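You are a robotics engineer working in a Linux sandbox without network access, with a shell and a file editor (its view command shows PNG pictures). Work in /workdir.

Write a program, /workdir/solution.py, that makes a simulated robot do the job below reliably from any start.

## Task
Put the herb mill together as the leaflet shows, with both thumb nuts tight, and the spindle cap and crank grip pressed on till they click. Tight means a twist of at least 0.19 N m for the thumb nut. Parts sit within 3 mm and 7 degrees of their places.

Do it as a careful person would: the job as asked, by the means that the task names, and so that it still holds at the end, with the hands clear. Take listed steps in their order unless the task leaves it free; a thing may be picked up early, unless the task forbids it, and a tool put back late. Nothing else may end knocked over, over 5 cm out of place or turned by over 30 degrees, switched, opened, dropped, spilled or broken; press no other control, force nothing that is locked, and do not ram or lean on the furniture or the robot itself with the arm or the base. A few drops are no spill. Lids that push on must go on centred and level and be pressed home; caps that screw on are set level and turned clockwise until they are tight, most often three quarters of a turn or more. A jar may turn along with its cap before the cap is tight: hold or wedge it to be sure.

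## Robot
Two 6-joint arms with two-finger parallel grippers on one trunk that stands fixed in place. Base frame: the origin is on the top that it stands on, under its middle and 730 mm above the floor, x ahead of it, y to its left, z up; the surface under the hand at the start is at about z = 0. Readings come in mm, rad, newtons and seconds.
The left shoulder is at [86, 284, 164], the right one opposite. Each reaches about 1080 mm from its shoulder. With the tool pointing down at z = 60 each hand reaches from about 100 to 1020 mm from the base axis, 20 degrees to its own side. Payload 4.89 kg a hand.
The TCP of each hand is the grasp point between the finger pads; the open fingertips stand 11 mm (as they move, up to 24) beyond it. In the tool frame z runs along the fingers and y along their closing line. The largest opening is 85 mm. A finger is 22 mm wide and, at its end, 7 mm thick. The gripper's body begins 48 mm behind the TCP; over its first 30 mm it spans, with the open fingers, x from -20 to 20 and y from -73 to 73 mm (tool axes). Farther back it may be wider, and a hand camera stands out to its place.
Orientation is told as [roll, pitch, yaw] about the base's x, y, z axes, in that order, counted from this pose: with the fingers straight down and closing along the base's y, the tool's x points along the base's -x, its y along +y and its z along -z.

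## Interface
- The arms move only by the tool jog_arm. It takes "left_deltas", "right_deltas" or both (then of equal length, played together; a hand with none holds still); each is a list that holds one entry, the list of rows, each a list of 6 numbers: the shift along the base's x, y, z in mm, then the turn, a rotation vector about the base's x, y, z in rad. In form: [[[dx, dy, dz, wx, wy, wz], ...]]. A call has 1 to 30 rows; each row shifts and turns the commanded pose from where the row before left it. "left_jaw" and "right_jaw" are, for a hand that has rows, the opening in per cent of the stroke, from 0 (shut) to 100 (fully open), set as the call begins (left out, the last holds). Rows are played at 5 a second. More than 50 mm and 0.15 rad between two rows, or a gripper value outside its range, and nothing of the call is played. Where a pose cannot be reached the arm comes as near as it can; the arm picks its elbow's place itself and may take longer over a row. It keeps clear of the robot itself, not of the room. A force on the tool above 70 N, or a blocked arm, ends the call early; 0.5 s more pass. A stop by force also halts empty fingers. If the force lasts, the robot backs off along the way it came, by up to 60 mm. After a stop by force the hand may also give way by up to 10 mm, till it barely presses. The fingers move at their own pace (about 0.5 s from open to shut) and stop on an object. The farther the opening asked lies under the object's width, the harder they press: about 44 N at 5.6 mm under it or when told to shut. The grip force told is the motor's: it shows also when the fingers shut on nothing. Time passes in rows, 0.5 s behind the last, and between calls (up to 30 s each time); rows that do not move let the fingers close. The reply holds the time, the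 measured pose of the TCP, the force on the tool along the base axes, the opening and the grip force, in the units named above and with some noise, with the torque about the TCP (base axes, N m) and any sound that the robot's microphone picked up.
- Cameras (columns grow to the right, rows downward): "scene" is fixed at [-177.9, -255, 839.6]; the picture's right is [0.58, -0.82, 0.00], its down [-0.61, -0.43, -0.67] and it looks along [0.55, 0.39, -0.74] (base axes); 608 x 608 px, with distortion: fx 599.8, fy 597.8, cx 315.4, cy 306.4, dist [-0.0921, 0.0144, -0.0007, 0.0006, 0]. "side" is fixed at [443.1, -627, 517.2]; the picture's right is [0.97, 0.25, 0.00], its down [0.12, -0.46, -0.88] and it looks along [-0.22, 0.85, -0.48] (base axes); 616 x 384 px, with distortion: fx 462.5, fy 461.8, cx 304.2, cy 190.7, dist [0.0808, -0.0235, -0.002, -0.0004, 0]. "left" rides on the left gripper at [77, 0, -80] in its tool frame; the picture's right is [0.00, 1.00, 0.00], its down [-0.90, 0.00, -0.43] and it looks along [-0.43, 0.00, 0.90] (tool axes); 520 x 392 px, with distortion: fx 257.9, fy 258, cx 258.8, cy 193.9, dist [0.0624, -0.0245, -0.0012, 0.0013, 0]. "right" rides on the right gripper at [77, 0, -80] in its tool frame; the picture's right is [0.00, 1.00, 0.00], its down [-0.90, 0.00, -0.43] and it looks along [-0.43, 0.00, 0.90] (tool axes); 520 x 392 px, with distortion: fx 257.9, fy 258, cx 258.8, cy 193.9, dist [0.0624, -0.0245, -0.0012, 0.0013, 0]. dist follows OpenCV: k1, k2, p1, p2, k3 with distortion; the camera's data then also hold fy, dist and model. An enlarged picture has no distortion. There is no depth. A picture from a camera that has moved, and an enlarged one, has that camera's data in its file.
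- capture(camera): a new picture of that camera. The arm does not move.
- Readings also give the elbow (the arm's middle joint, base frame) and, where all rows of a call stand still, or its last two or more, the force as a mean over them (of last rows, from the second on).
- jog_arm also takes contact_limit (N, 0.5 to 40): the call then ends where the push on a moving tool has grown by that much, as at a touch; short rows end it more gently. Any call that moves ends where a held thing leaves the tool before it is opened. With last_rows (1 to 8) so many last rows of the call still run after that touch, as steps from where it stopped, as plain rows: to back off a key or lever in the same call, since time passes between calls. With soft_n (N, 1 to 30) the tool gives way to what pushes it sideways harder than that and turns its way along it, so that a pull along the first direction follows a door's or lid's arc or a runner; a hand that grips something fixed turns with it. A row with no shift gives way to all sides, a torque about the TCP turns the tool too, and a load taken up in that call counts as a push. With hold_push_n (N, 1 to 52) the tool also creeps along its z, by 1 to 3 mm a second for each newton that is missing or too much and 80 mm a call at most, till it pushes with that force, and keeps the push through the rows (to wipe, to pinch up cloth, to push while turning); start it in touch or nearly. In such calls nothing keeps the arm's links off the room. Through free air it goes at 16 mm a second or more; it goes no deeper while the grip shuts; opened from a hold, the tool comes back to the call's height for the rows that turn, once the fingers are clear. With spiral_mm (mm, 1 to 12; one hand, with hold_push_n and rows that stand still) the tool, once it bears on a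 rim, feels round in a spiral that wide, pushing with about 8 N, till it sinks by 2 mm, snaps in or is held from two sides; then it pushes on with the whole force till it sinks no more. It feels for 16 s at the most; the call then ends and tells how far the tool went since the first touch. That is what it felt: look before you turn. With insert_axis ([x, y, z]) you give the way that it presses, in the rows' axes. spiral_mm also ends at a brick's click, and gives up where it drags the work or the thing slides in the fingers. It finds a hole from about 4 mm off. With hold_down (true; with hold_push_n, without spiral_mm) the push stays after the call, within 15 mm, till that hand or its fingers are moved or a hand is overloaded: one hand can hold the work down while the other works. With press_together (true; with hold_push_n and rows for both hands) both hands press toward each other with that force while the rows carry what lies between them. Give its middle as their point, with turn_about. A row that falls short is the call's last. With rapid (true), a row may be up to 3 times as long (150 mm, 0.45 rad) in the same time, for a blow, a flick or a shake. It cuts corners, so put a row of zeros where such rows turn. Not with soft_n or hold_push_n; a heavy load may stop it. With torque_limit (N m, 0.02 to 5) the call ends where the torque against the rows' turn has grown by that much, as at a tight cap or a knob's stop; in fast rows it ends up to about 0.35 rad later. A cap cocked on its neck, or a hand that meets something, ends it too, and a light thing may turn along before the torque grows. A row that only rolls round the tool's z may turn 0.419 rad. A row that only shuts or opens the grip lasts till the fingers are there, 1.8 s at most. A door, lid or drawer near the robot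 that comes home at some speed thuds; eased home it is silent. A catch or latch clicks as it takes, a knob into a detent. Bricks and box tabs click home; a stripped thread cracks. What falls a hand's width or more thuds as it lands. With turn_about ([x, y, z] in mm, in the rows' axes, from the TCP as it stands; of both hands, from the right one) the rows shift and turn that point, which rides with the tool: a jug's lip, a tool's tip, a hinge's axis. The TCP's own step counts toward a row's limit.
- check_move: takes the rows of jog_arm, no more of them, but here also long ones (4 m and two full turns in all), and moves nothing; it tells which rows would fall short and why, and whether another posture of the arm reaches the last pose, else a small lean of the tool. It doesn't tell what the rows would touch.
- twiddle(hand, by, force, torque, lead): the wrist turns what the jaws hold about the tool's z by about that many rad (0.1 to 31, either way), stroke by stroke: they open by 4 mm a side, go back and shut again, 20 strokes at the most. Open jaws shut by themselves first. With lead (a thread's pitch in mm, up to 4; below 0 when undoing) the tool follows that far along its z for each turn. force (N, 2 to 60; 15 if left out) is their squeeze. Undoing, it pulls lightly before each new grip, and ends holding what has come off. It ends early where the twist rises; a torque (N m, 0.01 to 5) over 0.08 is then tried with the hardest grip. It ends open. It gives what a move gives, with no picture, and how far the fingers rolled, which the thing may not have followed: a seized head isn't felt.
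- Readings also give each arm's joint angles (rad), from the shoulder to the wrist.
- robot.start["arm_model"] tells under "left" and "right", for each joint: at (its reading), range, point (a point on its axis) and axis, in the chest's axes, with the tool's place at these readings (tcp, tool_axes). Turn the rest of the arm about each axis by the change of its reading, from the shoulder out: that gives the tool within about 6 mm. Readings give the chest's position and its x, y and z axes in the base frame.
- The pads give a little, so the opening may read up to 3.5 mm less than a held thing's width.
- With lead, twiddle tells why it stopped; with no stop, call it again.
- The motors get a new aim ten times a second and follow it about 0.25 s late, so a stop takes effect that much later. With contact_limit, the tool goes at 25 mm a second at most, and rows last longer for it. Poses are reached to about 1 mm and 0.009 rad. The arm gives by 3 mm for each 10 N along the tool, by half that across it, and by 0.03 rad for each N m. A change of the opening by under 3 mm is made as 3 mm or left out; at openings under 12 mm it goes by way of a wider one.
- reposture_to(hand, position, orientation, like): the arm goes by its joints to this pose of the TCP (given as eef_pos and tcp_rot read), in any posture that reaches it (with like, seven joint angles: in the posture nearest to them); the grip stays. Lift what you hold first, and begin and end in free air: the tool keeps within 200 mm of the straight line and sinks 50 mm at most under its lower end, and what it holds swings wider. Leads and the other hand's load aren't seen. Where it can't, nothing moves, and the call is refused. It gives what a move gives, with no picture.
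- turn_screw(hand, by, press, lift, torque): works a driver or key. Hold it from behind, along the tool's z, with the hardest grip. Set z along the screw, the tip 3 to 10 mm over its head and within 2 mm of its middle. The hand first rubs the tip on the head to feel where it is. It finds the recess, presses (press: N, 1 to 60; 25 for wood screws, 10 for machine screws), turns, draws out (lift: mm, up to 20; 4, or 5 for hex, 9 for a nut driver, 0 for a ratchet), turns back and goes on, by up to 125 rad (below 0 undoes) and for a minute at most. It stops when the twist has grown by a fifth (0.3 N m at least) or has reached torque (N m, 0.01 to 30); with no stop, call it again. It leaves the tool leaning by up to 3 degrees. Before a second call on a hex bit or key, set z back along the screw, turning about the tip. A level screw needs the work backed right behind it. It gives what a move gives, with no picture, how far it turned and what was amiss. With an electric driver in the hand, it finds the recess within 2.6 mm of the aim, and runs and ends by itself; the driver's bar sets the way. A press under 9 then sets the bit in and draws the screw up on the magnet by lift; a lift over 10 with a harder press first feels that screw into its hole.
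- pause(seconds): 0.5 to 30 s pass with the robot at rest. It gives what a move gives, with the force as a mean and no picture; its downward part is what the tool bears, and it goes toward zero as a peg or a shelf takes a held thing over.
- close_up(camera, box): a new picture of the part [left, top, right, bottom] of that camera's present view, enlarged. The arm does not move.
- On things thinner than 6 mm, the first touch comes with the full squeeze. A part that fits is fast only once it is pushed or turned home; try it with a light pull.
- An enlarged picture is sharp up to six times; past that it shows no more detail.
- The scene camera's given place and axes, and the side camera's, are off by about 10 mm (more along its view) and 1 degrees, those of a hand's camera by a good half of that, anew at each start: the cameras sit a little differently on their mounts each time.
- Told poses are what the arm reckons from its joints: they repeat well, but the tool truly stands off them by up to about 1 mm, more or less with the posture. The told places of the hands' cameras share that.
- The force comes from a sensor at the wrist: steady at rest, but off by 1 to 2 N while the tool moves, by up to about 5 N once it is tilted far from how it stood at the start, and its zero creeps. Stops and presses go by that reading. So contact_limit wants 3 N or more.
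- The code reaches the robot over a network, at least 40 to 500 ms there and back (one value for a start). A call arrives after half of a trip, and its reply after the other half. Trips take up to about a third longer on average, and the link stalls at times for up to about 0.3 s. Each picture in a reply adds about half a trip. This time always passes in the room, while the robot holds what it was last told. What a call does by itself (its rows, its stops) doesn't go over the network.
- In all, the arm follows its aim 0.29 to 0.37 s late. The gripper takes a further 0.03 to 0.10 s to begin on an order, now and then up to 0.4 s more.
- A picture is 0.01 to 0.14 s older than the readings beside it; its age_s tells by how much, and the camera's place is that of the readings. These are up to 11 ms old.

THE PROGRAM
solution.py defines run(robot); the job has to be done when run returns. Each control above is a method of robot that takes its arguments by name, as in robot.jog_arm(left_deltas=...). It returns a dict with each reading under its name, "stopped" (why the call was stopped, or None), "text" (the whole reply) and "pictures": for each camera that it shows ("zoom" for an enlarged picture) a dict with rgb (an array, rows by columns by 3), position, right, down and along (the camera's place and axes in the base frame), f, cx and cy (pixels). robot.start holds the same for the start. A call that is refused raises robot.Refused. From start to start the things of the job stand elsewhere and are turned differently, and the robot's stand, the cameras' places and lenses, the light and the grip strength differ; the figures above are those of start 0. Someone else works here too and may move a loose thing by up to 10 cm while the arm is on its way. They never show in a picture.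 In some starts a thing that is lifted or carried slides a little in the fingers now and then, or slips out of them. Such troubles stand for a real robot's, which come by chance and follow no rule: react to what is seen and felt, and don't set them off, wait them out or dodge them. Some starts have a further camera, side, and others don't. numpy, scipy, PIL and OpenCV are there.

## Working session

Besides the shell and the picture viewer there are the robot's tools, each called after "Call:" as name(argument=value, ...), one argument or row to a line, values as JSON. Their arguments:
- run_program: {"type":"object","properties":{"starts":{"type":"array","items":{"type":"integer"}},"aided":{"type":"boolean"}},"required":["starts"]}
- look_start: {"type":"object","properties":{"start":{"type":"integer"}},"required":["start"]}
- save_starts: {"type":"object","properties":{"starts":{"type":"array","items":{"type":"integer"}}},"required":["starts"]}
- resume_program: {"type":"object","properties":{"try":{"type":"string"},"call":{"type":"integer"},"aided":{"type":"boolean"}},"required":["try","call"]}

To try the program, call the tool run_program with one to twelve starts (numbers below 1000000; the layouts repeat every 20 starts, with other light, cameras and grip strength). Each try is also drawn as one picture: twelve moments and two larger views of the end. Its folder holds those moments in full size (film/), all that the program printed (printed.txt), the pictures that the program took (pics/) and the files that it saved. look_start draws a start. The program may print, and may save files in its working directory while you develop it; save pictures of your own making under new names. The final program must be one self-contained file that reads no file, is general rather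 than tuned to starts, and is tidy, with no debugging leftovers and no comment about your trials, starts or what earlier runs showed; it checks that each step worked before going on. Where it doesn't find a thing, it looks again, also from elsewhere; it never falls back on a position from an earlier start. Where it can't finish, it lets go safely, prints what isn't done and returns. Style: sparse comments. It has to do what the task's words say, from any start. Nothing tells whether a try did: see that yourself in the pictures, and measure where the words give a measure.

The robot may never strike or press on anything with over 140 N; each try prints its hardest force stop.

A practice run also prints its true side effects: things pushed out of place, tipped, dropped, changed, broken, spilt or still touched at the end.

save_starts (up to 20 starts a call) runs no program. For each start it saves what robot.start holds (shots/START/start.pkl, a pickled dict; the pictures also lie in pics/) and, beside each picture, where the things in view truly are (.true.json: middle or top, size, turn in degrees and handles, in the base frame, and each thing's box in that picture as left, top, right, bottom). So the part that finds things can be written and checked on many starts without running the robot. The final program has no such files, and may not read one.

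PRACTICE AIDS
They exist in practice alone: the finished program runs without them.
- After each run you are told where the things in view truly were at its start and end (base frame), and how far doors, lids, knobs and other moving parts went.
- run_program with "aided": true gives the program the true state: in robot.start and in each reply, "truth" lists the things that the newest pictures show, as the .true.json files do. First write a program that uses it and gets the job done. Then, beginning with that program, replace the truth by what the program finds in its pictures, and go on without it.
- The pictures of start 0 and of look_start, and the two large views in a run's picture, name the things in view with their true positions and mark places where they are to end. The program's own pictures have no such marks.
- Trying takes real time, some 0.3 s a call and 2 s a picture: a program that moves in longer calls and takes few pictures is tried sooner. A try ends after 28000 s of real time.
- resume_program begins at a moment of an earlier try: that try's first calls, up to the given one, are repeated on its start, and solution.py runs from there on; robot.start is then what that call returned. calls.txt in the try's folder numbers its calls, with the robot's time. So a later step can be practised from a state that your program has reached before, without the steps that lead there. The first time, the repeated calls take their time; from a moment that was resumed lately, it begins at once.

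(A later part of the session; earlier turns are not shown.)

```bash
cd /workdir && cat src/g_bench.py
```

```text
# ---------------------------------------------------------------- finding, picking and moving parts

ANY_YAW, ACROSS, ALONG = range(0, 360, 15), (90, 270), (0, 180)
PITCHES = (0, 15, -15, 25, -25, 35, -35, 45, -45)


class Grip(NamedTuple):
    point: tuple    # where the fingertips end, in the part's frame
    width: float
    yaws: tuple     # the hand's yaws in that frame
    lean: int = 45  # the largest pitch of the hand


# The first grip of a kind is the one to fit it with; the others serve to bring it into the open.
GRIPS = {
    "housing": [Grip((0, 0, 61.5), 18, (0, 30, 150, 180, 210, 330))],
    "drawer": [Grip((0, 13, 10), 55.4, ACROSS, 0), Grip((0, 40, 10), 55.4, ACROSS), Grip((0, 66, 10), 55.4, ACROSS),
               Grip((0, 77.3, 18), 3.5, ALONG, 35)],
    "spindle": [Grip((0, 0, 68), 8, ANY_YAW)],
    "spring": [Grip((0, 0, 2), 14.8, ANY_YAW)],
    "cone": [Grip((0, 0, 2), 31.3, ANY_YAW)],
    "ring": [Grip((0, 0, 16), 50, ANY_YAW)],
    "hopper": [Grip((0, 0, 20), 60, ANY_YAW)],
    "nut": [Grip((0, 0, 4), 24.7, ANY_YAW)],
    "crank": [Grip((0, 0, 2), 21.5, ALONG), Grip((35, 0, 1), 13.6, ALONG), Grip((PIN_X, 0, 6.5), 6, ANY_YAW)],
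    "cap": [Grip((0, 0, 3), 20, ANY_YAW)],
    "grip": [Grip((0, 0, 10), 26, ANY_YAW)],
}


class Pick(NamedTuple):
    grip: Grip
    pose: np.ndarray
    hover: np.ndarray
    opening: float


def grip_pose(part_pose, grip, yaw, pitch=0.0):
    pose = part_pose @ tool_pose(np.add(grip.point, 6 * EZ), yaw, pitch) @ shift(z=6 - fingertip(grip.width))
    dip = apply(part_pose, grip.point)[2] - 0.5 - lowest(placed(pose, hand_balls(grip.width)))
    return raised(pose, max(dip - (grip.point[2] > 8) * 5, 0) if pitch else 0)


def level(pose):
    return flat(*pose[:2, 3], yaw_of(pose), pose[2, 3])


class Bench:
    """The table with its loose parts, and the left hand that works there; the right one stands aside."""

    def __init__(self, robot):
        self.robot, self.room, self.reserved = robot, Room(), []
        self.hand, self.idle = Hand(robot, "left", self.room), Hand(robot, "right", self.room)
        self.hand.other, self.idle.other = self.idle, self.hand
        self.things = [Thing(kind, np.eye(4), False) for kind in LOOKS for _ in range(LOOKS[kind].count)]
        self.things.append(Thing("spindle", np.eye(4), False))
        self.room.things = self.things
        self.housing, self.stand, self.spindle, self.crank = (
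            self.all(kind)[0] for kind in ("housing", "stand", "spindle", "crank"))

    def all(self, kind):
        return [thing for thing in self.things if thing.kind == kind]

    def measure_room(self):
        room, hands = self.room, (self.hand, self.idle)
        for _ in range(3):
            clear = min(hand.calibrate() for hand in hands) > 0.6
            views = [hand.view((0, 0, *PICTURE)) for hand in hands]
            room.far_wall, room.left_wall = table_ends(views[0])
            room.leaflet, quality = find_leaflet(views, room.far_wall)
            if clear and quality > 0.35:
                return self.idle.travel([tool_pose(self.idle.arm.shoulder + (x, -60, 90), 0) for x in (330, 400)])
            for hand in hands:
                hand.move(shift(-30, 0, 30) @ hand.aim, still=2)
        raise Failed("the cameras do not show the room clearly")

    def overview(self, x, y, height):
        self.hand.travel([camera_at((x + dx, y + dy, height), yaw, pitch) for dx, dy in ((0, 0), (40, -40), (-60, 0))
                          for pitch in (25, 0) for yaw in (-90, -45, 90, 45, 0, -135, 135)], STROKE)
        self.hand.play([self.hand.aim] * 2)
        return self.hand.panorama()

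    def survey(self, x=330.0):
        """Looks over the whole table for everything whose place is not known."""
        views = [view for y in np.linspace(self.room.left_wall - 210, -170, 4) for view in self.overview(x, y, 390)]
        corners = (-20, -330), (self.room.far_wall, self.room.left_wall)
        for closely, thing in product((False, True), self.things):
            if not thing.known and thing.kind in LOOKS and not (closely and thing.kind == "packet"):
                self.identify(thing, views, *corners, closely)

    def is_free(self, place):
        probe = string((*place, 6), (*place, 18), 4, 2)
        bases = min(norm(place - hand.arm.shoulder[:2]) for hand in (self.hand, self.idle))
        return min(self.room.fixed_gaps(probe[None])[0], self.room.thing_gaps(probe), bases - 95) > 0

    def identify(self, thing, views, low, high, closely=True):
        """Takes the best sighting of the thing if it is beyond doubt, or else looks closely at the likely ones."""
        look, best = LOOKS[thing.kind], (0.0, thing.pose)
        for pose, quality in candidates(thing.kind, views, low, high, self.is_free)[:4]:
            thing.pose = pose
            if quality > look.sure and not best[0]:
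                best = 1.0, thing.pose
            elif closely and quality > 0.3 and best[0] < 0.7:
                with suppress(NoWay):
                    best = max(best, (self.inspect(thing, wary=True), thing.pose), key=lambda fit: fit[0])
        thing.known, thing.pose = best[0] > look.least, best[1]
        if thing.known:
            for view in views:
                view.blockers.append((thing.pose, thing.shape))
            if thing is self.stand and not self.spindle.fitted:
                self.spindle.pose, self.spindle.known = raised(thing.pose, SPINDLE_IN_STAND), True

    def inspect(self, thing, yaw=None, wary=False):
        """Looks at the thing from close above and corrects its pose; returns the match."""
        points = around(thing.shape, thing.pose, 8)
        thing.known = True
        self.hand.go_and_see(points, 110 + np.ptp(points[:, :2], axis=0).max() / 2, yaw=yaw)
        view = self.hand.look(points, skip=(thing,))
        swing = 15 if thing.kind == "cone" else 6 * (thing.kind in SYMMETRY)
        thing.pose, quality = locate(thing.shape, [view], thing.pose, [6, 6, 0, 0, 0, swing])
        if wary and not LOOKS[thing.kind].period:
            for kind in {"nut", "cap", "cone"} - {thing.kind}:
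                if locate(SHAPES[kind], [view], thing.pose, [3, 3, 0, 0, 0, SYMMETRY.get(kind, 0) / 2])[1] > quality:
                    return 0.0
        return quality

    def see(self, thing, yaw=None):
        thing.known = thing.known and self.inspect(thing, yaw) > LOOKS[thing.kind].least
        return thing.known

    def find(self, thing, yaw=None):
        """Measures where the thing stands; if it has gone, searches first nearby and then everywhere."""
        if thing is self.spindle and not thing.fitted and thing.known:
            self.find(self.stand, yaw)
            thing.pose = raised(self.stand.pose, SPINDLE_IN_STAND)
            return
        if self.see(thing, yaw):
            return
        last = thing.pose[:2, 3].round()
        self.identify(thing, self.overview(*last, 300), last - 190, last + 190)
        for x in (330.0, 250.0):
            if self.see(thing, yaw):
                return
            self.survey(x)
        if not self.see(thing, yaw):
            raise Failed(f"the {thing.kind} is nowhere to be seen")

    def picks(self, part, grips, pitches, accept=None):
        """The ways to take the part that have room, the easiest first."""
        hand, found = self.hand, []
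        for grip, pitch, spare in product(grips, pitches, (16, 9)):
            if abs(pitch) > grip.lean:
                continue
            opening = min(grip.width + (8 if part is self.housing else spare), STROKE)
            poses = np.array([grip_pose(part.pose, grip, yaw, pitch) for yaw in grip.yaws])
            above = 12 + (0 if part is self.housing else part.shape.height - grip.point[2])
            slack = np.min([hand.slack(raised(poses, height), opening, skip=(part,), margin=3)
                            for height in (0, above, max(above, 45))], 0)
            for pose, room in zip(poses, slack):
                effort = abs(pitch) / 2.5 + abs(wrap(yaw_of(pose @ FLIP) - hand.yaw)) / 40 + 3 * grips.index(grip)
                if room > 0:
                    found.append((effort - min(room, 15) - spare / 2, Pick(grip, pose, raised(pose, above), opening)))
        picks = (pick for _, pick in sorted(found, key=lambda entry: entry[0]))
        return filter(accept, picks) if accept else picks

    def take(self, part, picks):
        """Grips the part in the first of these ways that the arm can get to."""
        hand = self.hand
        assert hand.load is None
        for pick in islice(picks, 25):
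            path = hand.way_to(pick.hover, pick.opening, [pick.pose])
            if path:
                break
        else:
            raise NoWay(f"there is no way to grip the {part.kind}")
        hand.follow(path, pick.opening)
        view = hand.look(around(part.shape, part.pose, 5), skip=(part,))
        if locate(part.shape, [view], part.pose, [3, 3, 0, 0, 0, 2 * (part.kind in SYMMETRY)])[1] < 0.25:
            part.known = False
            raise Failed(f"the {part.kind} is no longer where it was")
        if hand.move(pick.pose, 6.0, contact_limit=7) and norm((hand.pose - pick.pose)[:3, 3]) > 2:
            raise Failed(f"the fingers met something on their way to the {part.kind}")
        hand.settle(pick.pose)
        hand.set_opening(0)
        if not -4 < hand.opening - pick.grip.width < 2.5:
            hand.set_opening(pick.opening)
            raise Failed(f"the fingers did not close on the {part.kind}")
        hand.grasp = inv(hand.pose) @ part.pose
        hand.grasp[1, 3] -= apply(hand.grasp, pick.grip.point)[1]
        hand.load, hand.grip = part, pick.grip

    def lift(self, part, picks):
        self.take(part, picks)
        self.hand.rise(40)
        self.check_hold()

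    def check_hold(self):
        """Measures how the load sits in the fingers; one that hangs askew is set down to be taken afresh."""
        hand, part = self.hand, self.hand.load
        view = hand.look(around(part.shape, part.pose, 7), skip=(part,))
        tool = view.blockers[0][0]
        guess = tool @ hand.grasp
        axes = flat(*apply(guess, hand.grip.point)[:2], yaw_of(tool @ FLIP), apply(guess, hand.grip.point)[2] + 6)
        play, swing = 1.5 * (part is not self.spindle), 1.5 * (part.kind in SYMMETRY)
        sag = 14 * (part.kind in ("drawer", "crank"))
        pose, quality = locate(part.shape, [view], guess, [play, 0, 0, 0, 0, swing],
                               [play, play / 2, 0.4, 0, 0, swing], axes)
        slid, better = locate(part.shape, [view], raised(guess, -10), [sag / 14, 0, 13, 0, sag, 0],
                              [play / 3, play / 3, 13, 0, sag, swing], axes)
        if better > quality + 0.1:
            pose, quality = slid, better
        hand.grasp = inv(tool) @ pose
        part.pose = hand.pose @ hand.grasp
        if part is not self.spindle and (quality < 0.25 or tilt_of(part.pose) > 2.5):
            self.set_down()
            raise Failed(f"the {part.kind} has shifted in the fingers")

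    def set_down(self, accept=lambda spot: True):
        """Stands the load on a free spot of the table, out of the way of the work."""
        hand, part, room = self.hand, self.hand.load, self.room
        spots = np.array([flat(x, y, yaw) for x in range(200, 520, 30) for y in range(-130, 400, 30)
                          for yaw in range(0, 360, 45)])
        with room.supposing(room.things + self.reserved):
            balls = placed(spots, part.shape.balls[::3])
            clear = np.minimum(room.thing_gaps(balls, (part,)), room.fixed_gaps(balls))
        effort = 0.04 * (norm(spots[:, :2, 3] - (340, 110)) + norm(spots[:, :2, 3] - part.pose[:2, 3]))
        effort += [abs(wrap(yaw_of(spot) - yaw_of(part.pose))) / 40 for spot in spots]
        order = np.argsort(effort - np.minimum(clear, 55))
        spots = spots[order[clear[order] > 15]]
        for height in (0, 70):
            poses = raised(spots, height) @ inv(hand.grasp)
            spots = spots[hand.slack(poses, hand.opening + 12, hand.carried, margin=5) > 5]
        spots = [*islice(filter(accept, spots), 10), *spots[:60:2]]
        goal = spots[hand.travel([raised(spot, 25) @ inv(hand.grasp) for spot in spots])] @ inv(hand.grasp)
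        hand.move(raised(goal, -3), 3.0, contact_limit=4)
        hand.let_go()
        part.pose = flat(*part.pose[:2, 3], yaw_of(part.pose))
        hand.rise(30)
```

```bash
cd /workdir && cat src/d_room.py src/e_hand.py src/f_survey.py
```

```text
# ---------------------------------------------------------------- the room and what the arms must avoid

UPPER_ARM, FOREARM, WRIST_OFFSET, WRIST_LINK, TOOL_LENGTH = 425.0, 392.0, 134.0, 100.0, 242.0


class Thing:
    def __init__(self, kind, pose, known=True):
        self.kind, self.shape, self.pose = kind, SHAPES[kind], pose
        self.known, self.fitted, self.fast = known, False, False

    def gaps(self, points):
        blocks = np.array(self.shape.blocks)
        out = np.abs(apply(inv(self.pose), points)[:, None] - blocks[:, :3]) - blocks[:, 3:6]
        aside = norm(np.maximum(out[..., :2], 0)) + np.minimum(out[..., :2].max(-1), 0) - blocks[:, 6]
        both = np.stack([aside, out[..., 2]], -1)
        return (norm(np.maximum(both, 0)) + np.minimum(both.max(-1), 0)).min(1)


def string(start, end, radius, count):
    """Spheres in a row; start and end may be stacks of points."""
    share = np.linspace(0, 1, count)[:, None]
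    centres = np.asarray(start, float)[..., None, :] * (1 - share) + np.asarray(end, float)[..., None, :] * share
    return np.concatenate([centres, np.full((*centres.shape[:-1], 1), radius)], -1)


def gaps_between(balls, others):
    apart = np.sum(balls[..., :3] ** 2, -1)[..., None] + np.sum(others[..., :3] ** 2, -1)[..., None, :]
    apart -= 2 * balls[..., :3] @ others[..., :3].swapaxes(-1, -2)
    return (np.sqrt(np.maximum(apart, 0)) - balls[..., 3:] - others[..., None, :, 3]).min((-1, -2))


def placed(poses, balls):
    centres = balls[:, :3] @ poses[..., :3, :3].swapaxes(-1, -2) + poses[..., None, :3, 3]
    return np.concatenate([centres, np.broadcast_to(balls[:, 3:], (*centres.shape[:-1], 1))], -1)


def lowest(balls):
    return (balls[..., 2] - balls[..., 3]).min(-1)


def hand_balls(opening):
    tip, face = fingertip(opening), opening / 2
    balls = [(0, 0, -100, 41), (0, 0, -130, 42), (79, 0, -88, 23), (52, 0, -104, 20), (-44, 0, -94, 23),
             (-44, 0, -118, 23)]
    for side in (-1, 1):
        for x in (-1, 1):
            balls += [(6 * x, side * (face + 3.3), tip - 5.5, 5), (5 * x, side * (face + 6), tip - 14, 7),
                      (5 * x, side * (face + 6), tip - 27, 8), (11 * x, side * (face + 9), tip - 45, 9),
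                      (11 * x, side * (face / 2 + 11), tip / 2 - 61, 9)]
        knuckle, elbow = np.array([0, side * (face + 24), tip - 50]), np.array([0, side * 59, -66 - face / 2])
        balls += [(*knuckle, 11), (*(knuckle + elbow) / 2, 12), (*elbow, 13), (0, side * 30, -82, 20)]
    return np.array(balls, float)


MOUNTING, POLE = Thing("mount", np.eye(4)), string((-10, 0, 130), (-270, 0, 850), 30, 28)


class Room:
    def __init__(self):
        self.left_wall, self.far_wall, self.leaflet, self.things = None, None, None, []

    def fixed_gaps(self, balls):
        """Distances of spheres from the walls, the leaflet and the trunk, least for each pose."""
        centres, radii = balls[..., :3], balls[..., 3]
        x, y, z = np.moveaxis(apply(inv(self.leaflet), centres), -1, 0)
        face = np.maximum(z * np.cos(LEAFLET_LEAN) - x * np.sin(LEAFLET_LEAN), z - LEAFLET_TOP)
        beside = np.abs(y) - LEAFLET_HALF
        gaps = np.min([np.where((face > 0) & (beside > 0), np.hypot(face, beside), np.maximum(face, beside)),
                       self.left_wall - centres[..., 1], self.far_wall - centres[..., 0]], 0)
        near = norm(centres - (0, 0, 80)) < 220
        gaps[near] = np.minimum(gaps[near], MOUNTING.gaps(centres[near]))
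        return np.minimum((gaps - radii).min(-1), gaps_between(balls, POLE))

    def thing_gaps(self, balls, skip=()):
        gaps = np.full(balls.shape[:-1], 100.0)
        low = balls[..., 2] - balls[..., 3] < 230
        for thing in self.things:
            near = low & (norm(balls[..., :2] - thing.pose[:2, 3]) < 160 + balls[..., 3])
            if thing.known and thing not in skip and near.any():
                gaps[near] = np.minimum(gaps[near], thing.gaps(balls[near][:, :3]) - balls[near][:, 3])
        return gaps.min(-1)

    @contextmanager
    def supposing(self, things):
        """Plans for a while as if these were the things on the table."""
        actual, self.things = self.things, things
        try:
            yield
        finally:
            self.things = actual


class Arm:
    """Closed-form kinematics; the left arm is worked as the mirror image of the right one."""

    def __init__(self, shoulder):
        self.shoulder = np.array(shoulder, float)
        self.mirror = np.array([1, -np.sign(shoulder[1]), 1])

    def solve(self, poses):
        """For a stack of tool poses: link spheres, slack to the limits (mm), and the unwrapped yaw."""
        tool_x, tool_z = poses[:, :3, 0] * self.mirror, poses[:, :3, 2] * self.mirror
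        wrist = (poses[:, :3, 3] - self.shoulder) * self.mirror - TOOL_LENGTH * tool_z
        radius = np.maximum(norm(wrist[:, :2]), WRIST_OFFSET)
        swing = np.arctan2(wrist[:, 1], wrist[:, 0]) - np.arcsin(WRIST_OFFSET / radius)
        out = np.c_[np.cos(swing), np.sin(swing), 0 * swing]
        side = np.cross(EZ, out)
        link = unit(np.cross(tool_z, side))
        knee = wrist - WRIST_LINK * link - WRIST_OFFSET * side
        ahead, span = np.sum(knee * out, 1), norm(knee)
        lean = np.arctan2(ahead, knee[:, 2]) - np.arccos(
            np.clip((UPPER_ARM ** 2 + span ** 2 - FOREARM ** 2) / (2 * UPPER_ARM * span), -1, 1))
        elbow = UPPER_ARM * (np.sin(lean)[:, None] * out + np.cos(lean)[:, None] * EZ)
        roll = np.arctan2(np.sum(np.cross(tool_x, link) * tool_z, 1), -np.sum(tool_x * link, 1))
        origin = 0 * wrist
        links = np.concatenate([
            string(origin - 130 * EZ, origin, 66, 4), string(60 * side, 150 * side, 66, 3),
            string(138 * side + 0.15 * elbow, 138 * side + elbow, 52, 9),
            string(elbow + 150 * side, elbow + 10 * side, 64, 4),
            string(elbow + 7 * side, knee + 7 * side, 44, 10), string(knee - 18 * side, knee + 134 * side, 50, 4),
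            string(wrist - 120 * link, wrist, 46, 3), string(wrist - 25 * tool_z, wrist + 75 * tool_z, 48, 3)], 1)
        slack = np.min([radius - 165, 805 - span, span - 158, 500 * (2.95 - np.abs(roll)), 500 * (lean + 1.5),
                        300 * (norm(np.cross(tool_z, side)) - 0.35), gaps_between(links[:, -6:], links[:, :14])], 0)
        links[..., :3] = links[..., :3] * self.mirror + self.shoulder
        return links, slack, np.degrees(swing - roll) * self.mirror[1]


def tool_pose(position, yaw, pitch=0.0):
    """Fingers down; a positive pitch leans the hand away from its camera's side."""
    return frame(position) @ turn(yaw) @ turn(pitch, EY) @ frame(matrix=DOWN)


# ---------------------------------------------------------------- moving a hand and looking with it

FLIP = frame(matrix=DOWN)
MOUNT = shift(77, 0, -80) @ turn(-25.51, EY) @ turn(90)
PICTURE, STROKE, PALM = np.array([520.0, 392.0]), 85.0, 48.0
CRUISE, RISES = 55.0, (0, 14, 30, 55, 80, 110, 145, 190)
STANCES = [(0, 0), (20, 0), (35, 0), (0, 0.25), (20, 0.25), (0, 0.5), (45, -0.25), (55, -0.5)]  # pitch, slant
HUBS = list(product((230, 330, 430), range(-300, 301, 100), (130, 240)))


class Failed(Exception):
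    """A step did not work."""


class NoWay(Failed):
    """The arm cannot get there."""


def told_pose(picture):
    axes = np.c_[picture["right"], picture["down"], picture["along"]]
    return frame(picture["position"], Rotation.from_matrix(axes).as_matrix())


def rows_between(poses):
    return [np.r_[b[:3, 3] - a[:3, 3], rotvec(b @ inv(a))].tolist() for a, b in zip(poses, poses[1:])]


def camera_at(position, yaw, pitch=0.0):
    """The tool pose that puts the hand's camera at this position."""
    return tool_pose(position, yaw, pitch) @ shift(*-MOUNT[:3, 3])


def around(shape, pose, margin):
    """Points that enclose the shape at the pose, with a margin."""
    points = apply(pose, shape.points[::3])
    return (points[:, None] + margin * np.r_[np.eye(3), -np.eye(3)]).reshape(-1, 3)


class Hand:
    def __init__(self, robot, side, room):
        self.robot, self.side, self.room, self.other = robot, side, room, None
        self.arm = Arm(np.add(robot.start["arm_model"][side]["point"][0], robot.start["chest position"]))
        self.lens = robot.start["pictures"][side]
        self.mount, self.bias = MOUNT, np.zeros(3)
        self.load, self.grasp, self.grip, self.snapped = None, None, None, False
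        self.read(robot.start)
        self.home, self.aim, self.rests = self.pose, self.pose, 3

    def read(self, reply):
        self.reply = reply
        self.pose = frame(reply[self.side + "_eef_pos"],
                          Rotation.from_euler("xyz", reply[self.side + "_tcp_rot"]).as_matrix() @ DOWN)
        self.opening = float(np.clip(reply[self.side + "_gripper_width"], 0, STROKE))
        self.snapped |= "snap" in reply["text"]
        if self.load:
            self.load.pose = self.pose @ self.grasp

    @property
    def yaw(self):
        return yaw_of(self.aim @ FLIP)

    @property
    def carried(self):
        return (self.load, self.grasp) if self.load else None

    def lose_aim(self):
        self.aim, self.rests = self.pose, 0

    def play(self, poses, opening=None, **options):
        """Runs through the poses, one row each; returns why it stopped early, if it did."""
        if opening is not None:
            options[self.side + "_jaw"] = float(np.clip(100 * opening / STROKE, 0, 100))
        for first in range(0, len(poses), 30):
            stretch = [self.aim, *poses[first:first + 30]]
            self.read(self.robot.jog_arm(**{self.side + "_deltas": [rows_between(stretch)]}, **options))
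            self.aim, stopped = stretch[-1], self.reply["stopped"]
            if stopped and "row's line" in stopped:
                way = unit(self.aim[:3, 3] - stretch[0][:3, 3])
                self.aim = shift(*way * (way @ (self.pose - self.aim)[:3, 3])) @ self.aim
            elif stopped or "hold_push_n" in options or "out of reach" in self.reply["text"]:
                self.lose_aim()
            if self.load and (self.opening < self.grip.width - 4.5 or "left the tool" in (stopped or "")):
                part, self.load = self.load, None
                part.known = False
                raise Failed(f"the {part.kind} slipped out of the fingers")
            if stopped:
                return stopped
        return None

    def rest(self):
        """In free air the tool scatters about its commanded pose, so the mean of its stops tells that pose."""
        self.rests += 1
        gain = max(1 / self.rests, 0.15)
        self.aim = frame(self.aim[:3, 3] + gain * (self.pose - self.aim)[:3, 3],
                         rot(gain * rotvec(self.pose @ inv(self.aim))) @ self.aim[:3, :3])

    def line(self, start, end, step=35.0):
        """Poses after start up to end, turning the way that the wrist's range allows."""
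        first, last = yaw_of(start @ FLIP), yaw_of(end @ FLIP)
        swing = wrap(last - first)
        swing += 360 * np.round((np.diff(self.arm.solve(np.array([start, end]))[2])[0] - swing) / 360)
        lean, way = rotvec(turn(-last) @ end @ inv(start) @ turn(first)), end[:3, 3] - start[:3, 3]
        count = int(np.ceil(max(norm(way) / step, (np.radians(abs(swing)) + norm(lean)) / 0.14, 1)))
        share = np.arange(1, count + 1)[:, None] / count
        poses = np.tile(np.eye(4), (count, 1, 1))
        poses[:, :3, :3] = rot(np.radians(first + share * swing) * EZ) @ rot(share * lean)
        poses[:, :3, :3] = poses[:, :3, :3] @ (turn(-first) @ start)[:3, :3]
        poses[:, :3, 3] = start[:3, 3] + share * way
        return poses

    def move(self, pose, step=35.0, still=0, opening=None, **options):
        return self.play([*self.line(self.aim, pose, step), *[pose] * still], opening, **options)

    def set_opening(self, opening):
        self.play([self.aim] * 2, opening)

    def let_go(self, extra=12.0):
        self.load = None
        self.set_opening(self.opening + extra)

    def balls(self):
        return np.r_[self.arm.solve(self.pose[None])[0][0], placed(self.pose, hand_balls(self.opening))]

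    def slack(self, poses, opening, load=None, skip=(), margin=12.0):
        """Per pose, the mm to spare over the arm's limits and the margins kept from everything."""
        poses = np.array(poses)
        links, limits, _ = self.arm.solve(poses)
        hand = placed(poses, hand_balls(opening))
        gaps = [limits, gaps_between(hand, links[:, :30]) - 5, 100 * (lowest(hand) + 1), lowest(links[:, 16:]) - 8,
                self.room.thing_gaps(links[:, 4:], skip) - 4]
        if load:
            hand = np.concatenate([hand, placed(poses @ load[1], load[0].shape.balls)], 1)
            skip = (*skip, load[0])
        moving = np.concatenate([links[:, 4:], hand], 1)
        gaps += [self.room.fixed_gaps(moving) - 6, gaps_between(moving, self.other.balls()) - 15,
                 gaps_between(hand, links[:, :4]) - 12, self.room.thing_gaps(hand, skip) - margin]
        return np.min(gaps, 0)

    def route(self, start, goal, opening, load=None):
        """The easiest free way: straight up, across (by a hub if need be) and straight down; or None."""
        floor, room = self.slack([start, goal], opening, load, margin=0).clip(None, 0)
        if room < 0:
            return None
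        columns = []
        for end, other in ((start, goal), (goal, start)):
            heights = np.unique([*RISES, max((other - end)[2, 3], 0)])
            column = np.array([raised(end, height) for height in heights])
            reached = np.minimum.accumulate(self.slack(column, opening, load, margin=0)) >= floor - 1
            columns.append(list(column[reached & (self.slack(column, opening, load) >= floor - 1)]))
        midway = self.line(start, goal)
        hubs = np.array([frame(hub, midway[len(midway) // 2][:3, :3]) for hub in HUBS])
        hubs, checked = list(hubs[self.slack(hubs, opening, load) > 15]), {}
        body = np.r_[hand_balls(opening), placed(load[1], load[0].shape.balls)] if load else hand_balls(opening)
        cruise = CRUISE * (norm((goal - start)[:2, 3]) > 100)
        too_low = {id(pose): max(cruise - lowest(placed(pose, body)), 0) for pose in sum(columns, hubs)}

        def effort(way):
            length = norm(np.diff([pose[:3, 3] for pose in way], axis=0)).sum()
            return length + sum(60 + 12 * too_low[id(pose)] for pose in way[1:-1])

        def is_free(a, b, leaving):
            if (id(a), id(b)) not in checked:
                across = np.r_[[a], self.line(a, b)]
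                least = np.minimum(floor - 1 + 2 * np.arange(len(across)), 0) * leaving
                checked[id(a), id(b)] = (np.abs(np.diff(self.arm.solve(across)[2])).max() < 60
                                         and np.all(self.slack(across, opening, load) >= least))
            return checked[id(a), id(b)]

        ways = [[start, up, *via, down, goal] for up, down in product(*columns) for via in [(), *zip(hubs)]]
        for way in sorted(ways, key=effort)[:600]:
            if all(is_free(a, b, a is way[1]) for a, b in zip(way[1:-2], way[2:-1])):
                legs = [[*self.line(a, b), b] for a, b in zip(way, way[1:]) if np.abs(a - b).max() > 1e-3]
                return [pose for leg in legs for pose in leg] or [goal]
        return None

    def way_to(self, goal, opening, beyond=()):
        """A route from here that the robot itself also accepts, the poses beyond it included."""
        path = self.route(self.aim, goal, opening, self.carried)
        if path:
            coarse = [self.aim, *path[::-(1 + len(path) // 27)][::-1], *beyond]
            if "fall short" not in self.robot.check_move(**{self.side + "_deltas": [rows_between(coarse)]})["text"]:
                return path
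        return None

    def follow(self, path, opening=None):
        stopped = self.play([*path, path[-1]], opening)
        if stopped or norm((self.pose - path[-1])[:3, 3]) > 8:
            self.lose_aim()
            raise Failed(f"the {self.side} hand did not get through")
        self.rest()

    def travel(self, poses, opening=None):
        """Travels to the first of the poses that has room about it and a free way to it; returns its index."""
        width, tries = self.opening if opening is None else opening, 0
        for first in range(0, len(poses), 40):
            for index in first + np.flatnonzero(self.slack(poses[first:first + 40], width, self.carried, margin=2) > 0):
                path, tries = self.way_to(poses[index], width), tries + 1
                if path:
                    self.follow(path, opening)
                    return index
                if tries == 40:
                    break
        raise NoWay(f"the {self.side} hand has no free way")

    def settle(self, goal):
        """Comes to a pose in free air as closely as the joints' steps allow."""
        for _ in range(3):
            if self.rests > 2 and norm((self.pose - goal)[:3, 3]) < 0.65 and norm(rotvec(self.pose @ inv(goal))) < 0.006:
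                break
            self.move(goal, 12.0, still=1)
            self.rest()

    def rise(self, least=0.0):
        """Goes straight up until hand and load are clear of everything on the table."""
        heights = np.arange(least, 160, 8.0)
        poses = np.array([raised(self.aim, height) for height in heights])
        balls = placed(poses, hand_balls(self.opening))
        if self.load:
            balls = np.concatenate([balls, placed(poses @ self.grasp, self.load.shape.balls)], 1)
        clear = (self.room.thing_gaps(balls, (self.load,)) > 6) & (lowest(balls) > 20)
        if self.move(poses[np.argmax(clear) if clear.any() else -1], 15.0, still=1):
            raise Failed(f"the {self.side} hand is held back")
        self.rest()

    def free_roll(self, way, opening, skip):
        """By how many degrees the hand can roll where it stands, anticlockwise (1) or clockwise (-1)."""
        poses = [self.aim @ turn(-way * angle) for angle in range(10, 350, 10)]
        return 10 * int(np.argmax(self.slack(poses, opening, skip=skip, margin=3) < 0))

    def zoom(self, box):
        return self.robot.close_up(camera=self.side, box=[float(edge) for edge in box])["pictures"]["zoom"]

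    def calibrate(self):
        """Finds how the camera truly sits on the hand, from where it sees the open finger pads."""
        self.play([self.aim] * 3, STROKE)
        picture = self.zoom((90, 190, 430, 392))
        pads, quality = locate(pads_shape(85.2), [View(picture, MOUNT)], np.eye(4), [12, 12, 12, 0, 0, 0],
                               [12, 12, 12, 2, 2, 2])
        self.mount = inv(pads) @ MOUNT
        self.bias = self.pose[:3, 3] - (told_pose(picture) @ inv(MOUNT))[:3, 3]
        return quality

    def view(self, box, skip=()):
        """An enlarged view; all known things but the skipped ones may block it."""
        picture = self.zoom(box)
        tool = shift(*self.bias) @ told_pose(picture) @ inv(MOUNT)
        blockers = [(thing.pose, thing.shape) for thing in self.room.things if thing.known and thing not in skip]
        return View(picture, tool @ self.mount, [(tool, fingers_shape(self.opening)), *blockers])

    def panorama(self):
        """The whole field of view in four enlarged, overlapping views."""
        return [self.view(np.r_[PICTURE * (x, y), PICTURE * (x + 0.54, y + 0.54)]) for x in (0, 0.46) for y in (0, 0.46)]

    def pixels(self, pose, points):
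        local = apply(inv(pose @ self.mount), points)
        return local[:, :2] / np.maximum(local[:, 2:], 1) * self.lens["f"] + (self.lens["cx"], self.lens["cy"])

    def look(self, points, skip=()):
        """An enlarged view that takes in the points."""
        pixels = self.pixels(self.pose, points)
        half = PICTURE * np.clip((np.ptp(pixels, axis=0) / PICTURE).max(), 1 / 6, 1) / 2
        middle = np.clip((pixels.min(0) + pixels.max(0)) / 2, half, PICTURE - half)
        return self.view(np.r_[middle - half, middle + half], skip)

    def go_and_see(self, points, distance, slant=0.0, yaw=None, insist=1.0):
        """Takes the camera to where it sees the points, as near to the distance, slant and yaw as may be."""
        yaw = self.yaw if yaw is None else yaw
        top = np.r_[(points.min(0) + points.max(0))[:2] / 2, points[:, 2].max()]
        points, options = points[::1 + len(points) // 60], []
        for further, (pitch, lean), swing in product((0, 45, 110), STANCES, range(-180, 180, 20)):
            eye = top + (distance + further) * (EZ - (slant + lean) * turn(yaw + swing)[:3, 0])
            pose = camera_at(eye, yaw + swing, pitch)
            pixels = self.pixels(pose, points)
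            unseen = np.any((pixels < 8) | (pixels > PICTURE - 8), 1)
            unseen |= (pixels[:, 1] > 250) & (np.abs(pixels[:, 0] - 260) > 95)
            effort = further / 60 + 3 * abs(lean) + pitch / 40 + insist * abs(swing) / 150 + 12 * unseen.mean()
            options.append((effort, pose))
        self.travel([pose for _, pose in sorted(options, key=lambda option: option[0])], None if self.load else STROKE)
        self.play([self.aim])


# ---------------------------------------------------------------- finding things

SYMMETRY = {"housing": 360, "stand": 90, "spindle": 90, "drawer": 360, "hopper": 180, "crank": 360, "packet": 180,
            "cone": 30}


class Look(NamedTuple):
    rim: float      # height of the clearest rim
    period: int     # turn after which that rim repeats; 0 if it is round
    count: int
    sure: float     # match that leaves no doubt in a view of the whole table
    least: float    # match that a close view must reach


LOOKS = {"housing": Look(66, 180, 1, 0.55, 0.5), "hopper": Look(42, 180, 1, 0.55, 0.5),
         "ring": Look(30, 0, 1, 0.7, 0.55), "crank": Look(11.9, 0, 1, 0.74, 0.55),
         "drawer": Look(31, 180, 1, 0.71, 0.55), "stand": Look(30, 90, 1, 0.69, 0.5),
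         "packet": Look(20, 180, 3, 0.86, 0.86), "nut": Look(22, 0, 2, 0.74, 0.45), "cone": Look(20, 0, 1, 0.72, 0.5),
         "cap": Look(12, 0, 1, 0.76, 0.5), "spring": Look(10.5, 0, 1, 0.8, 0.45), "grip": Look(29, 0, 1, 0.65, 0.4)}


def overhead(view, height, low, high):
    """The picture as a map (1 mm a pixel) of the level plane at that height, and where the map is valid."""
    lens = np.array([[view.focal, 0, view.centre[0]], [0, view.focal, view.centre[1]], [0, 0, 1]])
    warp = lens @ (inv(view.pose) @ shift(*low, height))[:3, [0, 1, 3]]
    size, flags = tuple(np.subtract(high, low).astype(int)), cv2.INTER_LINEAR | cv2.WARP_INVERSE_MAP
    return (cv2.warpPerspective(view.image, warp, size, flags=flags, borderMode=cv2.BORDER_REPLICATE),
            cv2.warpPerspective(view.clear, warp, size, flags=flags) > 0.9)


def table_ends(view):
    """How far the wooden top is seen to reach, ahead and to the left."""
    image, valid = overhead(view, 0.0, (0, 0), (1000, 1000))
    warmth = np.clip(100 * np.log((image[..., 0] + 6) / (image[..., 2] + 6)) + 50, 0, 255).astype(np.uint8)
    level = cv2.threshold(warmth[valid], 0, 255, cv2.THRESH_OTSU)[0]
    wood = cv2.morphologyEx((valid & (warmth > level)).astype(np.uint8), cv2.MORPH_OPEN, np.ones((17, 17)))
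    _, labels, sizes, _ = cv2.connectedComponentsWithStats(wood)
    ys, xs = np.nonzero(labels == 1 + np.argmax(sizes[1:, cv2.CC_STAT_AREA]))
    return float(np.sort(xs)[-400]), float(np.sort(ys)[-1000])


def find_leaflet(views, far_wall):
    shape = leaflet_shape()
    fits = [locate(shape, views, flat(far_wall - 200, y), [70, 90, 0, 0, 0, 10], [70, 90, 8, 0, 1, 10])
            for y in (-80, 80, 240)]
    pose, quality = max(fits, key=lambda fit: fit[1])
    return flat(*pose[:2, 3], yaw_of(pose)), quality


def edge_map(views, height, low, high):
    """The views' edges laid on one level plane; only edges at that height coincide."""
    sums = np.zeros((*np.subtract(high, low).astype(int)[::-1], 3), np.float32)
    for view in views:
        image, valid = overhead(view, height, low, high)
        x, y, width, depth = cv2.boundingRect(valid.astype(np.uint8))
        part = np.s_[y:y + depth, x:x + width]
        if min(width, depth) > 3:
            sums[part] += np.dstack([edge_field(image[part], view.grain)[0], valid[part]]) * valid[part][..., None]
    return cv2.GaussianBlur(sums[..., :2] / np.maximum(sums[..., 2:], 1), (0, 0), 0.8)


def sightings(kind, views, low, high):
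    """Places and poses at which the rim of this kind of thing seems to show, the likeliest first."""
    height, period, shape = *LOOKS[kind][:2], SHAPES[kind]
    if not period:
        shape = turned([], [(radius, z) for radius, z, x in shape.rims if not x], 1.2)
    rim = np.abs(shape.points[:, 2] - height) < 0.25
    points, tangents = shape.points[rim], shape.tangents[rim]
    middle = np.round((points.min(0) + points.max(0)) / 2 * (1, 1, 0))
    cell = 2 if period else 1
    field = cv2.resize(edge_map(views, height, low, high), None, fx=1 / cell, fy=1 / cell, interpolation=cv2.INTER_AREA)
    half = int(norm((points - middle)[:, :2]).max() / cell) + 2
    yaws, scores = np.arange(0, period or 1, 4), []
    for yaw in yaws:
        at, along = np.rint(apply(turn(yaw), points - middle) / cell).astype(int) + half, apply(turn(yaw), tangents)
        kernel = np.zeros((2, 2 * half + 1, 2 * half + 1), np.float32)
        kernel[:, at[:, 1], at[:, 0]] = along[:, 1] ** 2 - along[:, 0] ** 2, -2 * along[:, 0] * along[:, 1]
        scores.append(sum(cv2.filter2D(field[..., k], -1, kernel[k], borderType=cv2.BORDER_CONSTANT) for k in (0, 1)))
    best = np.max(scores, 0)
    rows, columns = np.nonzero((best > 0) & (best >= cv2.dilate(best, np.ones((15, 15)))))
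    for index in np.argsort(-best[rows, columns])[:300]:
        row, column = rows[index], columns[index]
        place, yaw = np.add(low, (cell * column, cell * row)), yaws[np.argmax([s[row, column] for s in scores])]
        yield place, [flat(*place, yaw + more) @ shift(*-middle) for more in range(0, SYMMETRY.get(kind, 1), 180)]


def candidates(kind, views, low, high, is_free):
    """Fits (pose, quality) of the kind in free places of the table, the best first."""
    fits, spans = [], [6, 6, 0, 0, 0, 4] if LOOKS[kind].period else [3, 3, 0, 0, 0, min(SYMMETRY.get(kind, 0) / 2, 100)]
    for place, guesses in sightings(kind, views, low, high):
        near = [view for view in views if view.inside(view.pixels((*place, 10)), -120)]
        if near and is_free(place):
            fits.append(max((locate(SHAPES[kind], near, pose, spans) for pose in guesses), key=lambda fit: fit[1]))
        if len(fits) == LOOKS[kind].count + 3:
            break
    return sorted(fits, key=lambda fit: -fit[1])
```

```bash
cd /workdir && cat src/c_vision.py; cat dev/log.py; cat dev/mk.sh dev/l2.sh dev/f.sh dev/ed.py
```

```text
# ---------------------------------------------------------------- fitting shapes to pictures


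class View:
    """An undistorted picture, its camera's pose, and what may block its sight, the fingers first."""

    def __init__(self, picture, pose, blockers=()):
        self.rgb, self.pose, self.blockers = picture["rgb"], pose, list(blockers)
        self.focal, self.centre = picture["f"], np.array([picture["cx"], picture["cy"]])
        self.size = np.array(self.rgb.shape[1::-1])
        self.image = cv2.GaussianBlur(self.rgb.astype(np.float32), (0, 0), 0.9)
        self.field, self.grain = edge_field(self.image)
        self.blurred = {0: self.field}

    def pixels(self, points):
        local = apply(inv(self.pose), points)
        return local[..., :2] / np.maximum(local[..., 2:], 1.0) * self.focal + self.centre

    def inside(self, pixels, border=3):
        return np.all((pixels > border) & (pixels < self.size - 1 - border), -1)

    def blocked(self, points):
        hidden = np.zeros(len(points), bool)
        for pose, shape in self.blockers:
            hidden |= shape.hides(apply(inv(pose), points), apply(inv(pose), self.pose[:3, 3]))
        return hidden

    @cached_property
    def clear(self):
        """A mask of the picture that is 0 where the fingers are."""
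        pose, fingers = self.blockers[0]
        mask = np.ones(self.rgb.shape[:2], np.float32)
        for *centre, hx, hy, hz, _ in fingers.blocks:
            corners = apply(pose, centre + CORNERS * (hx, hy, hz))
            cv2.fillConvexPoly(mask, cv2.convexHull(self.pixels(corners).astype(np.int32)), 0)
        return mask

    def edges(self, shape, pose):
        points, tangents = shape.outline(apply(inv(pose), self.pose[:3, 3]))
        placed = apply(pose, points)
        seen = self.inside(self.pixels(placed)) & ~self.blocked(placed)
        return points[seen], tangents[seen]

    def trace(self, points, tangents, poses):
        """Pixels and edge directions for a stack of poses."""
        local = inv(self.pose) @ poses
        at = points @ local[..., :3, :3].swapaxes(-1, -2) + local[..., None, :3, 3]
        along = tangents @ local[..., :3, :3].swapaxes(-1, -2)
        ray = at[..., :2] / np.maximum(at[..., 2:], 1.0)
        return ray * self.focal + self.centre, unit(along[..., :2] - ray * along[..., 2:])

    def agreement(self, points, tangents, poses, blur=0):
        """Per pose and point: 1 where the picture has an edge that runs the same way."""
        if blur not in self.blurred:
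            self.blurred[blur] = cv2.GaussianBlur(self.field, (0, 0), blur)
        pixels, along = self.trace(points, tangents, poses)
        at = np.clip(np.rint(pixels), 0, self.size - 1).astype(int)
        field = self.blurred[blur][at[..., 1], at[..., 0]]
        ax, ay = along[..., 0], along[..., 1]
        return (field[..., 0] * (ay * ay - ax * ax) - field[..., 1] * 2 * ax * ay) * self.inside(pixels)

    def nearest_edges(self, points, tangents, pose, reach):
        """Lines (normal, offset) of the picture's edges next to the points, and which were found."""
        pixels, along = self.trace(points, tangents, pose)
        normals = np.c_[-along[:, 1], along[:, 0]]
        steps = np.arange(-reach - 1.0, reach + 1.1, 0.5)
        profile = 0.0
        for aside in (-1.5, 0.0, 1.5):
            at = (pixels + aside * along)[:, None] + normals[:, None] * steps[:, None]
            profile += cv2.remap(self.image, at.astype(np.float32), None, cv2.INTER_LINEAR,
                                 borderMode=cv2.BORDER_REPLICATE) / 3
        slope = norm(profile[:, 2:] - profile[:, :-2])
        before, peak, after, steps = slope[:, :-2], slope[:, 1:-1], slope[:, 2:], steps[2:-2]
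        merit = np.sqrt(peak) * np.exp(-(steps / reach) ** 2)
        merit *= (peak >= after) & (peak > before) & (peak > 0.8 * self.grain)
        best = np.arange(len(points)), merit.argmax(1)
        bend = np.minimum(before[best] - 2 * peak[best] + after[best], -1e-6)
        offsets = steps[best[1]] + 0.25 * (before[best] - after[best]) / bend
        return normals, np.sum(pixels * normals, 1) + offsets, merit[best] > 0


def edge_field(image, grain=None):
    """Edge direction as a doubled angle, with a length that saturates above the picture's grain."""
    gx, gy = (cv2.Sobel(image, cv2.CV_32F, *order, scale=1 / 8) for order in ((1, 0), (0, 1)))
    xx, yy, xy = (gx * gx).sum(2), (gy * gy).sum(2), (gx * gy).sum(2)
    grain = grain or max(2.2 * float(np.sqrt(np.percentile((xx + yy)[::3, ::3], 35))), 1.5)
    return np.dstack([xx - yy, 2 * xy]) / (xx + yy + grain ** 2)[..., None], grain


def nudged(pose, sixes, axes):
    """The pose, shifted (mm) and turned (degrees) along and about the given axes by each row of six."""
    moves = np.tile(np.eye(4), (len(sixes), 1, 1))
    moves[:, :3, :3], moves[:, :3, 3] = rot(np.radians(sixes[:, 3:])), sixes[:, :3]
    return axes @ moves @ inv(axes) @ pose


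def search(shape, views, guess, spans, axes):
    """Coarse-to-fine search for the best-matching poses within the spans (mm and degrees)."""
    sights = [(view, *view.edges(shape, guess)) for view in views]
    sights = [(view, p[::1 + len(p) // 260], t[::1 + len(p) // 260]) for view, p, t in sights if len(p)]
    if not sights:
        return np.zeros((1, 6))
    probes = nudged(guess, np.r_[np.zeros((1, 6)), np.eye(6)], axes)
    traces = [view.trace(p, t, probes)[0] for view, p, t in sights]
    gain = np.max([norm(trace[1:] - trace[0]).mean(1) for trace in traces], 0) + 1e-6
    cell = 2
    while np.prod(2 * np.rint(spans * gain / cell) + 1) > 5000:
        cell *= 2
    counts = np.rint(spans * gain / cell)
    grid = np.stack(np.meshgrid(*[np.arange(-n, n + 1) for n in counts]), -1).reshape(-1, 6) * cell / gain
    around = np.stack(np.meshgrid(*[[-1, 0, 1] if span else [0] for span in spans]), -1).reshape(-1, 6)
    while True:
        poses = nudged(guess, grid, axes)
        score = sum(view.agreement(p, t, poses, 0.55 * cell if cell > 1 else 0).sum(1) for view, p, t in sights)
        best = []
        for index in np.argsort(-score)[:400]:
            if all(np.abs((grid[index] - other) * gain).max() > 1.5 * cell for other in best):
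                best.append(grid[index])
                if len(best) == (3 if cell == 1 else min(24, 2500 // len(around))):
                    break
        if cell == 1:
            return np.array(best)
        cell //= 2
        grid = (np.array(best)[:, None] + around * cell / gain).reshape(-1, 6)
        grid = grid[np.all(np.abs(grid) <= spans + 2 * cell / gain, 1)]


def refine(shape, views, guess, six, sigmas, axes):
    """Robust least squares on the nearest edges; sigmas say how far each freedom may stray."""
    free = np.flatnonzero(sigmas)
    six = six.copy()
    for reach in (3.0, 2.5, 2.0, 2.0):
        pose, sights = nudged(guess, six[None], axes)[0], []
        for view in views:
            points, tangents = view.edges(shape, pose)
            if len(points):
                normals, offsets, found = view.nearest_edges(points, tangents, pose, reach)
                sights.append((view, points[found], tangents[found], normals[found], offsets[found]))
        for _ in range(3 if sights else 0):
            poses = nudged(guess, np.r_[[six], six + 0.01 * np.eye(6)[free]], axes)
            errors = np.hstack([np.sum(view.trace(p, t, poses)[0] * n, -1) - d for view, p, t, n, d in sights])
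            slopes, weights = (errors[1:] - errors[0]) / 0.01, 0.3 / (1 + (errors[0] * 3 / reach) ** 2)
            prior = sigmas[free] ** -2.0
            six[free] -= np.linalg.solve((slopes * weights) @ slopes.T + np.diag(prior),
                                         (slopes * weights) @ errors[0] + prior * six[free])
    return nudged(guess, six[None], axes)[0]


def match(shape, views, pose):
    """How well the pictures bear out the shape at this pose: about 0 for not at all, 1 at best."""
    scores = np.concatenate([view.agreement(*view.edges(shape, pose), pose) for view in views])
    return float(scores.sum() / max(len(scores), 25))


def locate(shape, views, guess, spans, sigmas=None, axes=None):
    """The best pose near the guess, and its match."""
    spans, axes = np.array(spans, float), guess if axes is None else axes
    sigmas = spans if sigmas is None else np.array(sigmas, float)
    poses = [refine(shape, views, guess, six, sigmas, axes) for six in search(shape, views, guess, spans, axes)]
    scores = [match(shape, views, pose) for pose in poses]
    return poses[int(np.argmax(scores))], max(scores)




# ---- dev logging
import pickle, time, sys, traceback
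np.set_printoptions(suppress=True, precision=1, linewidth=220)
KINDS = {'mill housing': 'housing', 'catch drawer': 'drawer', 'spindle stand': 'stand', 'spindle': 'spindle', 'burr spring': 'spring', 'cone burr': 'cone', 'ring burr': 'ring', 'hopper': 'hopper', 'thumb nut': 'nut', 'crank': 'crank', 'spindle cap': 'cap', 'crank grip': 'grip'}
KNOWN = ('clock', 'left_', 'right_', 'chest', 'left joints', 'right joints', 'hardest press', 'stops so far')
LOG = open('log.txt', 'w'); SHOTS = []; NAMES = {id(v): k for k, v in SHAPES.items()}
def log(*a): print(*a, file=LOG, flush=True)
def six(p): return np.r_[p[:3, 3], np.degrees(rotvec(p))]
def callers(n=2, k=3):
    out = []; f = sys._getframe(n)
    while f and len(out) < k:
        if f.f_code.co_name not in ('play', 'move', '<lambda>', '<genexpr>', '<listcomp>', 'wrapped', 'once', 'attempt', 'zoom', 'view'): out.append(f.f_code.co_name)
        f = f.f_back
    return '<'.join(out)
class Proxy:
    def __init__(s, robot):
        s._r = robot; s.n = 0; s.start = robot.start; s.Refused = robot.Refused; s.seen = {}; s.t = 0
    def __getattr__(s, name):
        f = getattr(s._r, name)
        def call(**k):
            s.n += 1
            try: r = f(**k)
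            except s.Refused as e: log(f'#{s.n} REFUSED {name} {e} {callers()}'); raise
            x = ' | '.join(x for x in r['text'].split('\n') if x.strip() and not x.startswith(KNOWN)).replace('the force on the tool changed by as much as was asked; the commanded pose now lies on the row\'s line, as far along as the tool got', 'TOUCH')
            if name in ('jog_arm', 'twiddle'):
                h = 'right' if 'right_deltas' in k else 'left'; s.t = r['clock']
                o = {a: b for a, b in k.items() if 'deltas' not in a and a not in ('hand', 'insert_axis')}
                log(f"#{s.n} t{r['clock']:.0f} {callers()} {h[0]} {np.array(r[h + '_eef_pos'])} {np.degrees(r[h + '_tcp_rot']).round()} w{r[h + '_gripper_width']} g{r[h + '_grip_force']:.0f} F{np.array(r[h + '_ft_force']).round()} {'M%.2f' % r[h + '_moment'][2] if 'tighten' in callers() else ''} {' '.join(f'{a}={b:.3g}' for a, b in o.items())} {x[:330]}")
            elif name == 'check_move' and 'fall short' in x: log(f'#{s.n} CHECK {callers()} {x[:200]}')
            for o in r.get('truth') or ():
                if o['name'] in KINDS and o['name'] != 'thumb nut' or o['name'] == 'thumb nut':
                    now = (tuple(o['centre']), o.get('yaw'), o.get('tilt'))
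                    old = s.seen.setdefault(o['name'], [])
                    if not any(norm(np.subtract(now[0], p[0])) < 1.9 and abs(wrap((now[1] or 0) - (p[1] or 0))) < 3 and abs((now[2] or 0) - (p[2] or 0)) < 3 for p in old):
                        old.append(now); log(f"      TRUTH {KINDS[o['name']]} {o['centre']} yaw {o.get('yaw')} tilt {o.get('tilt')} z {o.get('foot_top_z')}")
            return r
        return call
_locate = locate
def locate(shape, views, guess, spans, sigmas=None, axes=None):
    pose, q = _locate(shape, views, guess, spans, sigmas, axes)
    who = callers(2, 2)
    if not who.startswith(('candidates', 'find_leaflet', 'calibrate')):
        kind = NAMES.get(id(shape), '?'); d = six(inv(guess) @ pose)
        log(f"   fit{len(SHOTS)} {who} {kind} q{q:.2f} d{d} at {pose[:3, 3]} yaw {yaw_of(pose):.1f}")
        SHOTS.append(dict(tag=f'{who} {kind} q{q:.2f}', kind=kind, pose=pose, guess=guess, spans=spans, sigmas=sigmas, axes=axes, views=[pack(v) for v in views]))
    return pose, q
def pack(v):
    if not hasattr(v, 'packed'): v.packed = dict(jpg=cv2.imencode('.jpg', v.rgb, [1, 97])[1], f=v.focal, cx=v.centre[0], cy=v.centre[1], pose=v.pose, blockers=[(p, NAMES.get(id(s)) or s.blocks[0][1]) for p, s in v.blockers])
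    return v.packed
_candidates = candidates
def candidates(kind, views, low, high, is_free):
    fits = _candidates(kind, views, low, high, is_free)
    log(f'   candidates {kind}', ' '.join(f'{q:.2f}@{p[0, 3]:.0f},{p[1, 3]:.0f}' for p, q in fits[:4]))
    SHOTS.append(dict(tag='candidates ' + kind, kind=kind, pose=fits[0][0] if fits else np.eye(4), low=low, high=high, views=[pack(v) for v in views]))
    return fits
def traced(cls, *names):
    for name in names:
        def make(f, name):
            def wrapped(self, *a, **k):
                log(f"== {name} {getattr(a[0], 'kind', '') if a else ''}")
                try: r = f(self, *a, **k)
                except Failed as e: log(f'!! {name}: {e}'); raise
                if name in ('is_seated', 'choose_site'): log('   ->', r if name == 'is_seated' else six(inv(self.housing.pose) @ r))
                return r
            return wrapped
        setattr(cls, name, make(getattr(cls, name), name))
traced(Assembly, 'survey', 'clear_site', 'choose_site', 'bring_out', 'slide_housing', 'set_down', 'slip_on', 'slide_in', 'screw_on', 'press_on', 'pinch_on', 'is_seated', 'stand_clear')
_run = run
def run(robot):
    t = time.time(); robot = Proxy(robot)
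    try: _run(robot)
    except Exception: log(traceback.format_exc()); raise
    finally:
        pickle.dump(SHOTS, open('fits.pkl', 'wb')); log('real', round(time.time() - t), 'cpu', round(time.process_time()))
#!/bin/bash
cd /workdir; cat src/*.py "$@" > solution.py; python3 -m py_compile solution.py
#!/bin/bash
/workdir/dev/lg.sh "$1" "$2" 3000 ${4:-170} | grep -v "settle<\|follow<travel<overview\|follow<travel<go_and" | head -${3:-80}
#!/bin/bash
# dev/f.sh RUN from to
sed -n "$2,$3p" /workdir/runs/$1/log.txt | grep -v "settle<\|follow<travel<overview\|go_and_see<" | sed 's/ F\[[-0-2. ]*\]//; s/left_jaw/jaw/; s/contact_limit/cl/; s/  */ /g; s/\[ /[/g; s/\. / /g; s/\.\]/]/g; s/stopped in row [0-9]* (left hand)://' | cut -c1-${4:-160}
def sub(p,*pairs):
    p='/workdir/src/'+p+'.py' if '/' not in p else p
    s=open(p).read()
    for a,b in pairs:
        assert s.count(a)==1,(p,a,s.count(a))
        s=s.replace(a,b)
    open(p,'w').write(s)
def between(p,a,b,new):
    p='/workdir/src/'+p+'.py' if '/' not in p else p
    s=open(p).read(); i=s.index(a); j=s.index(b,i) if b else len(s)
    open(p,'w').write(s[:i]+new+s[j:])
```

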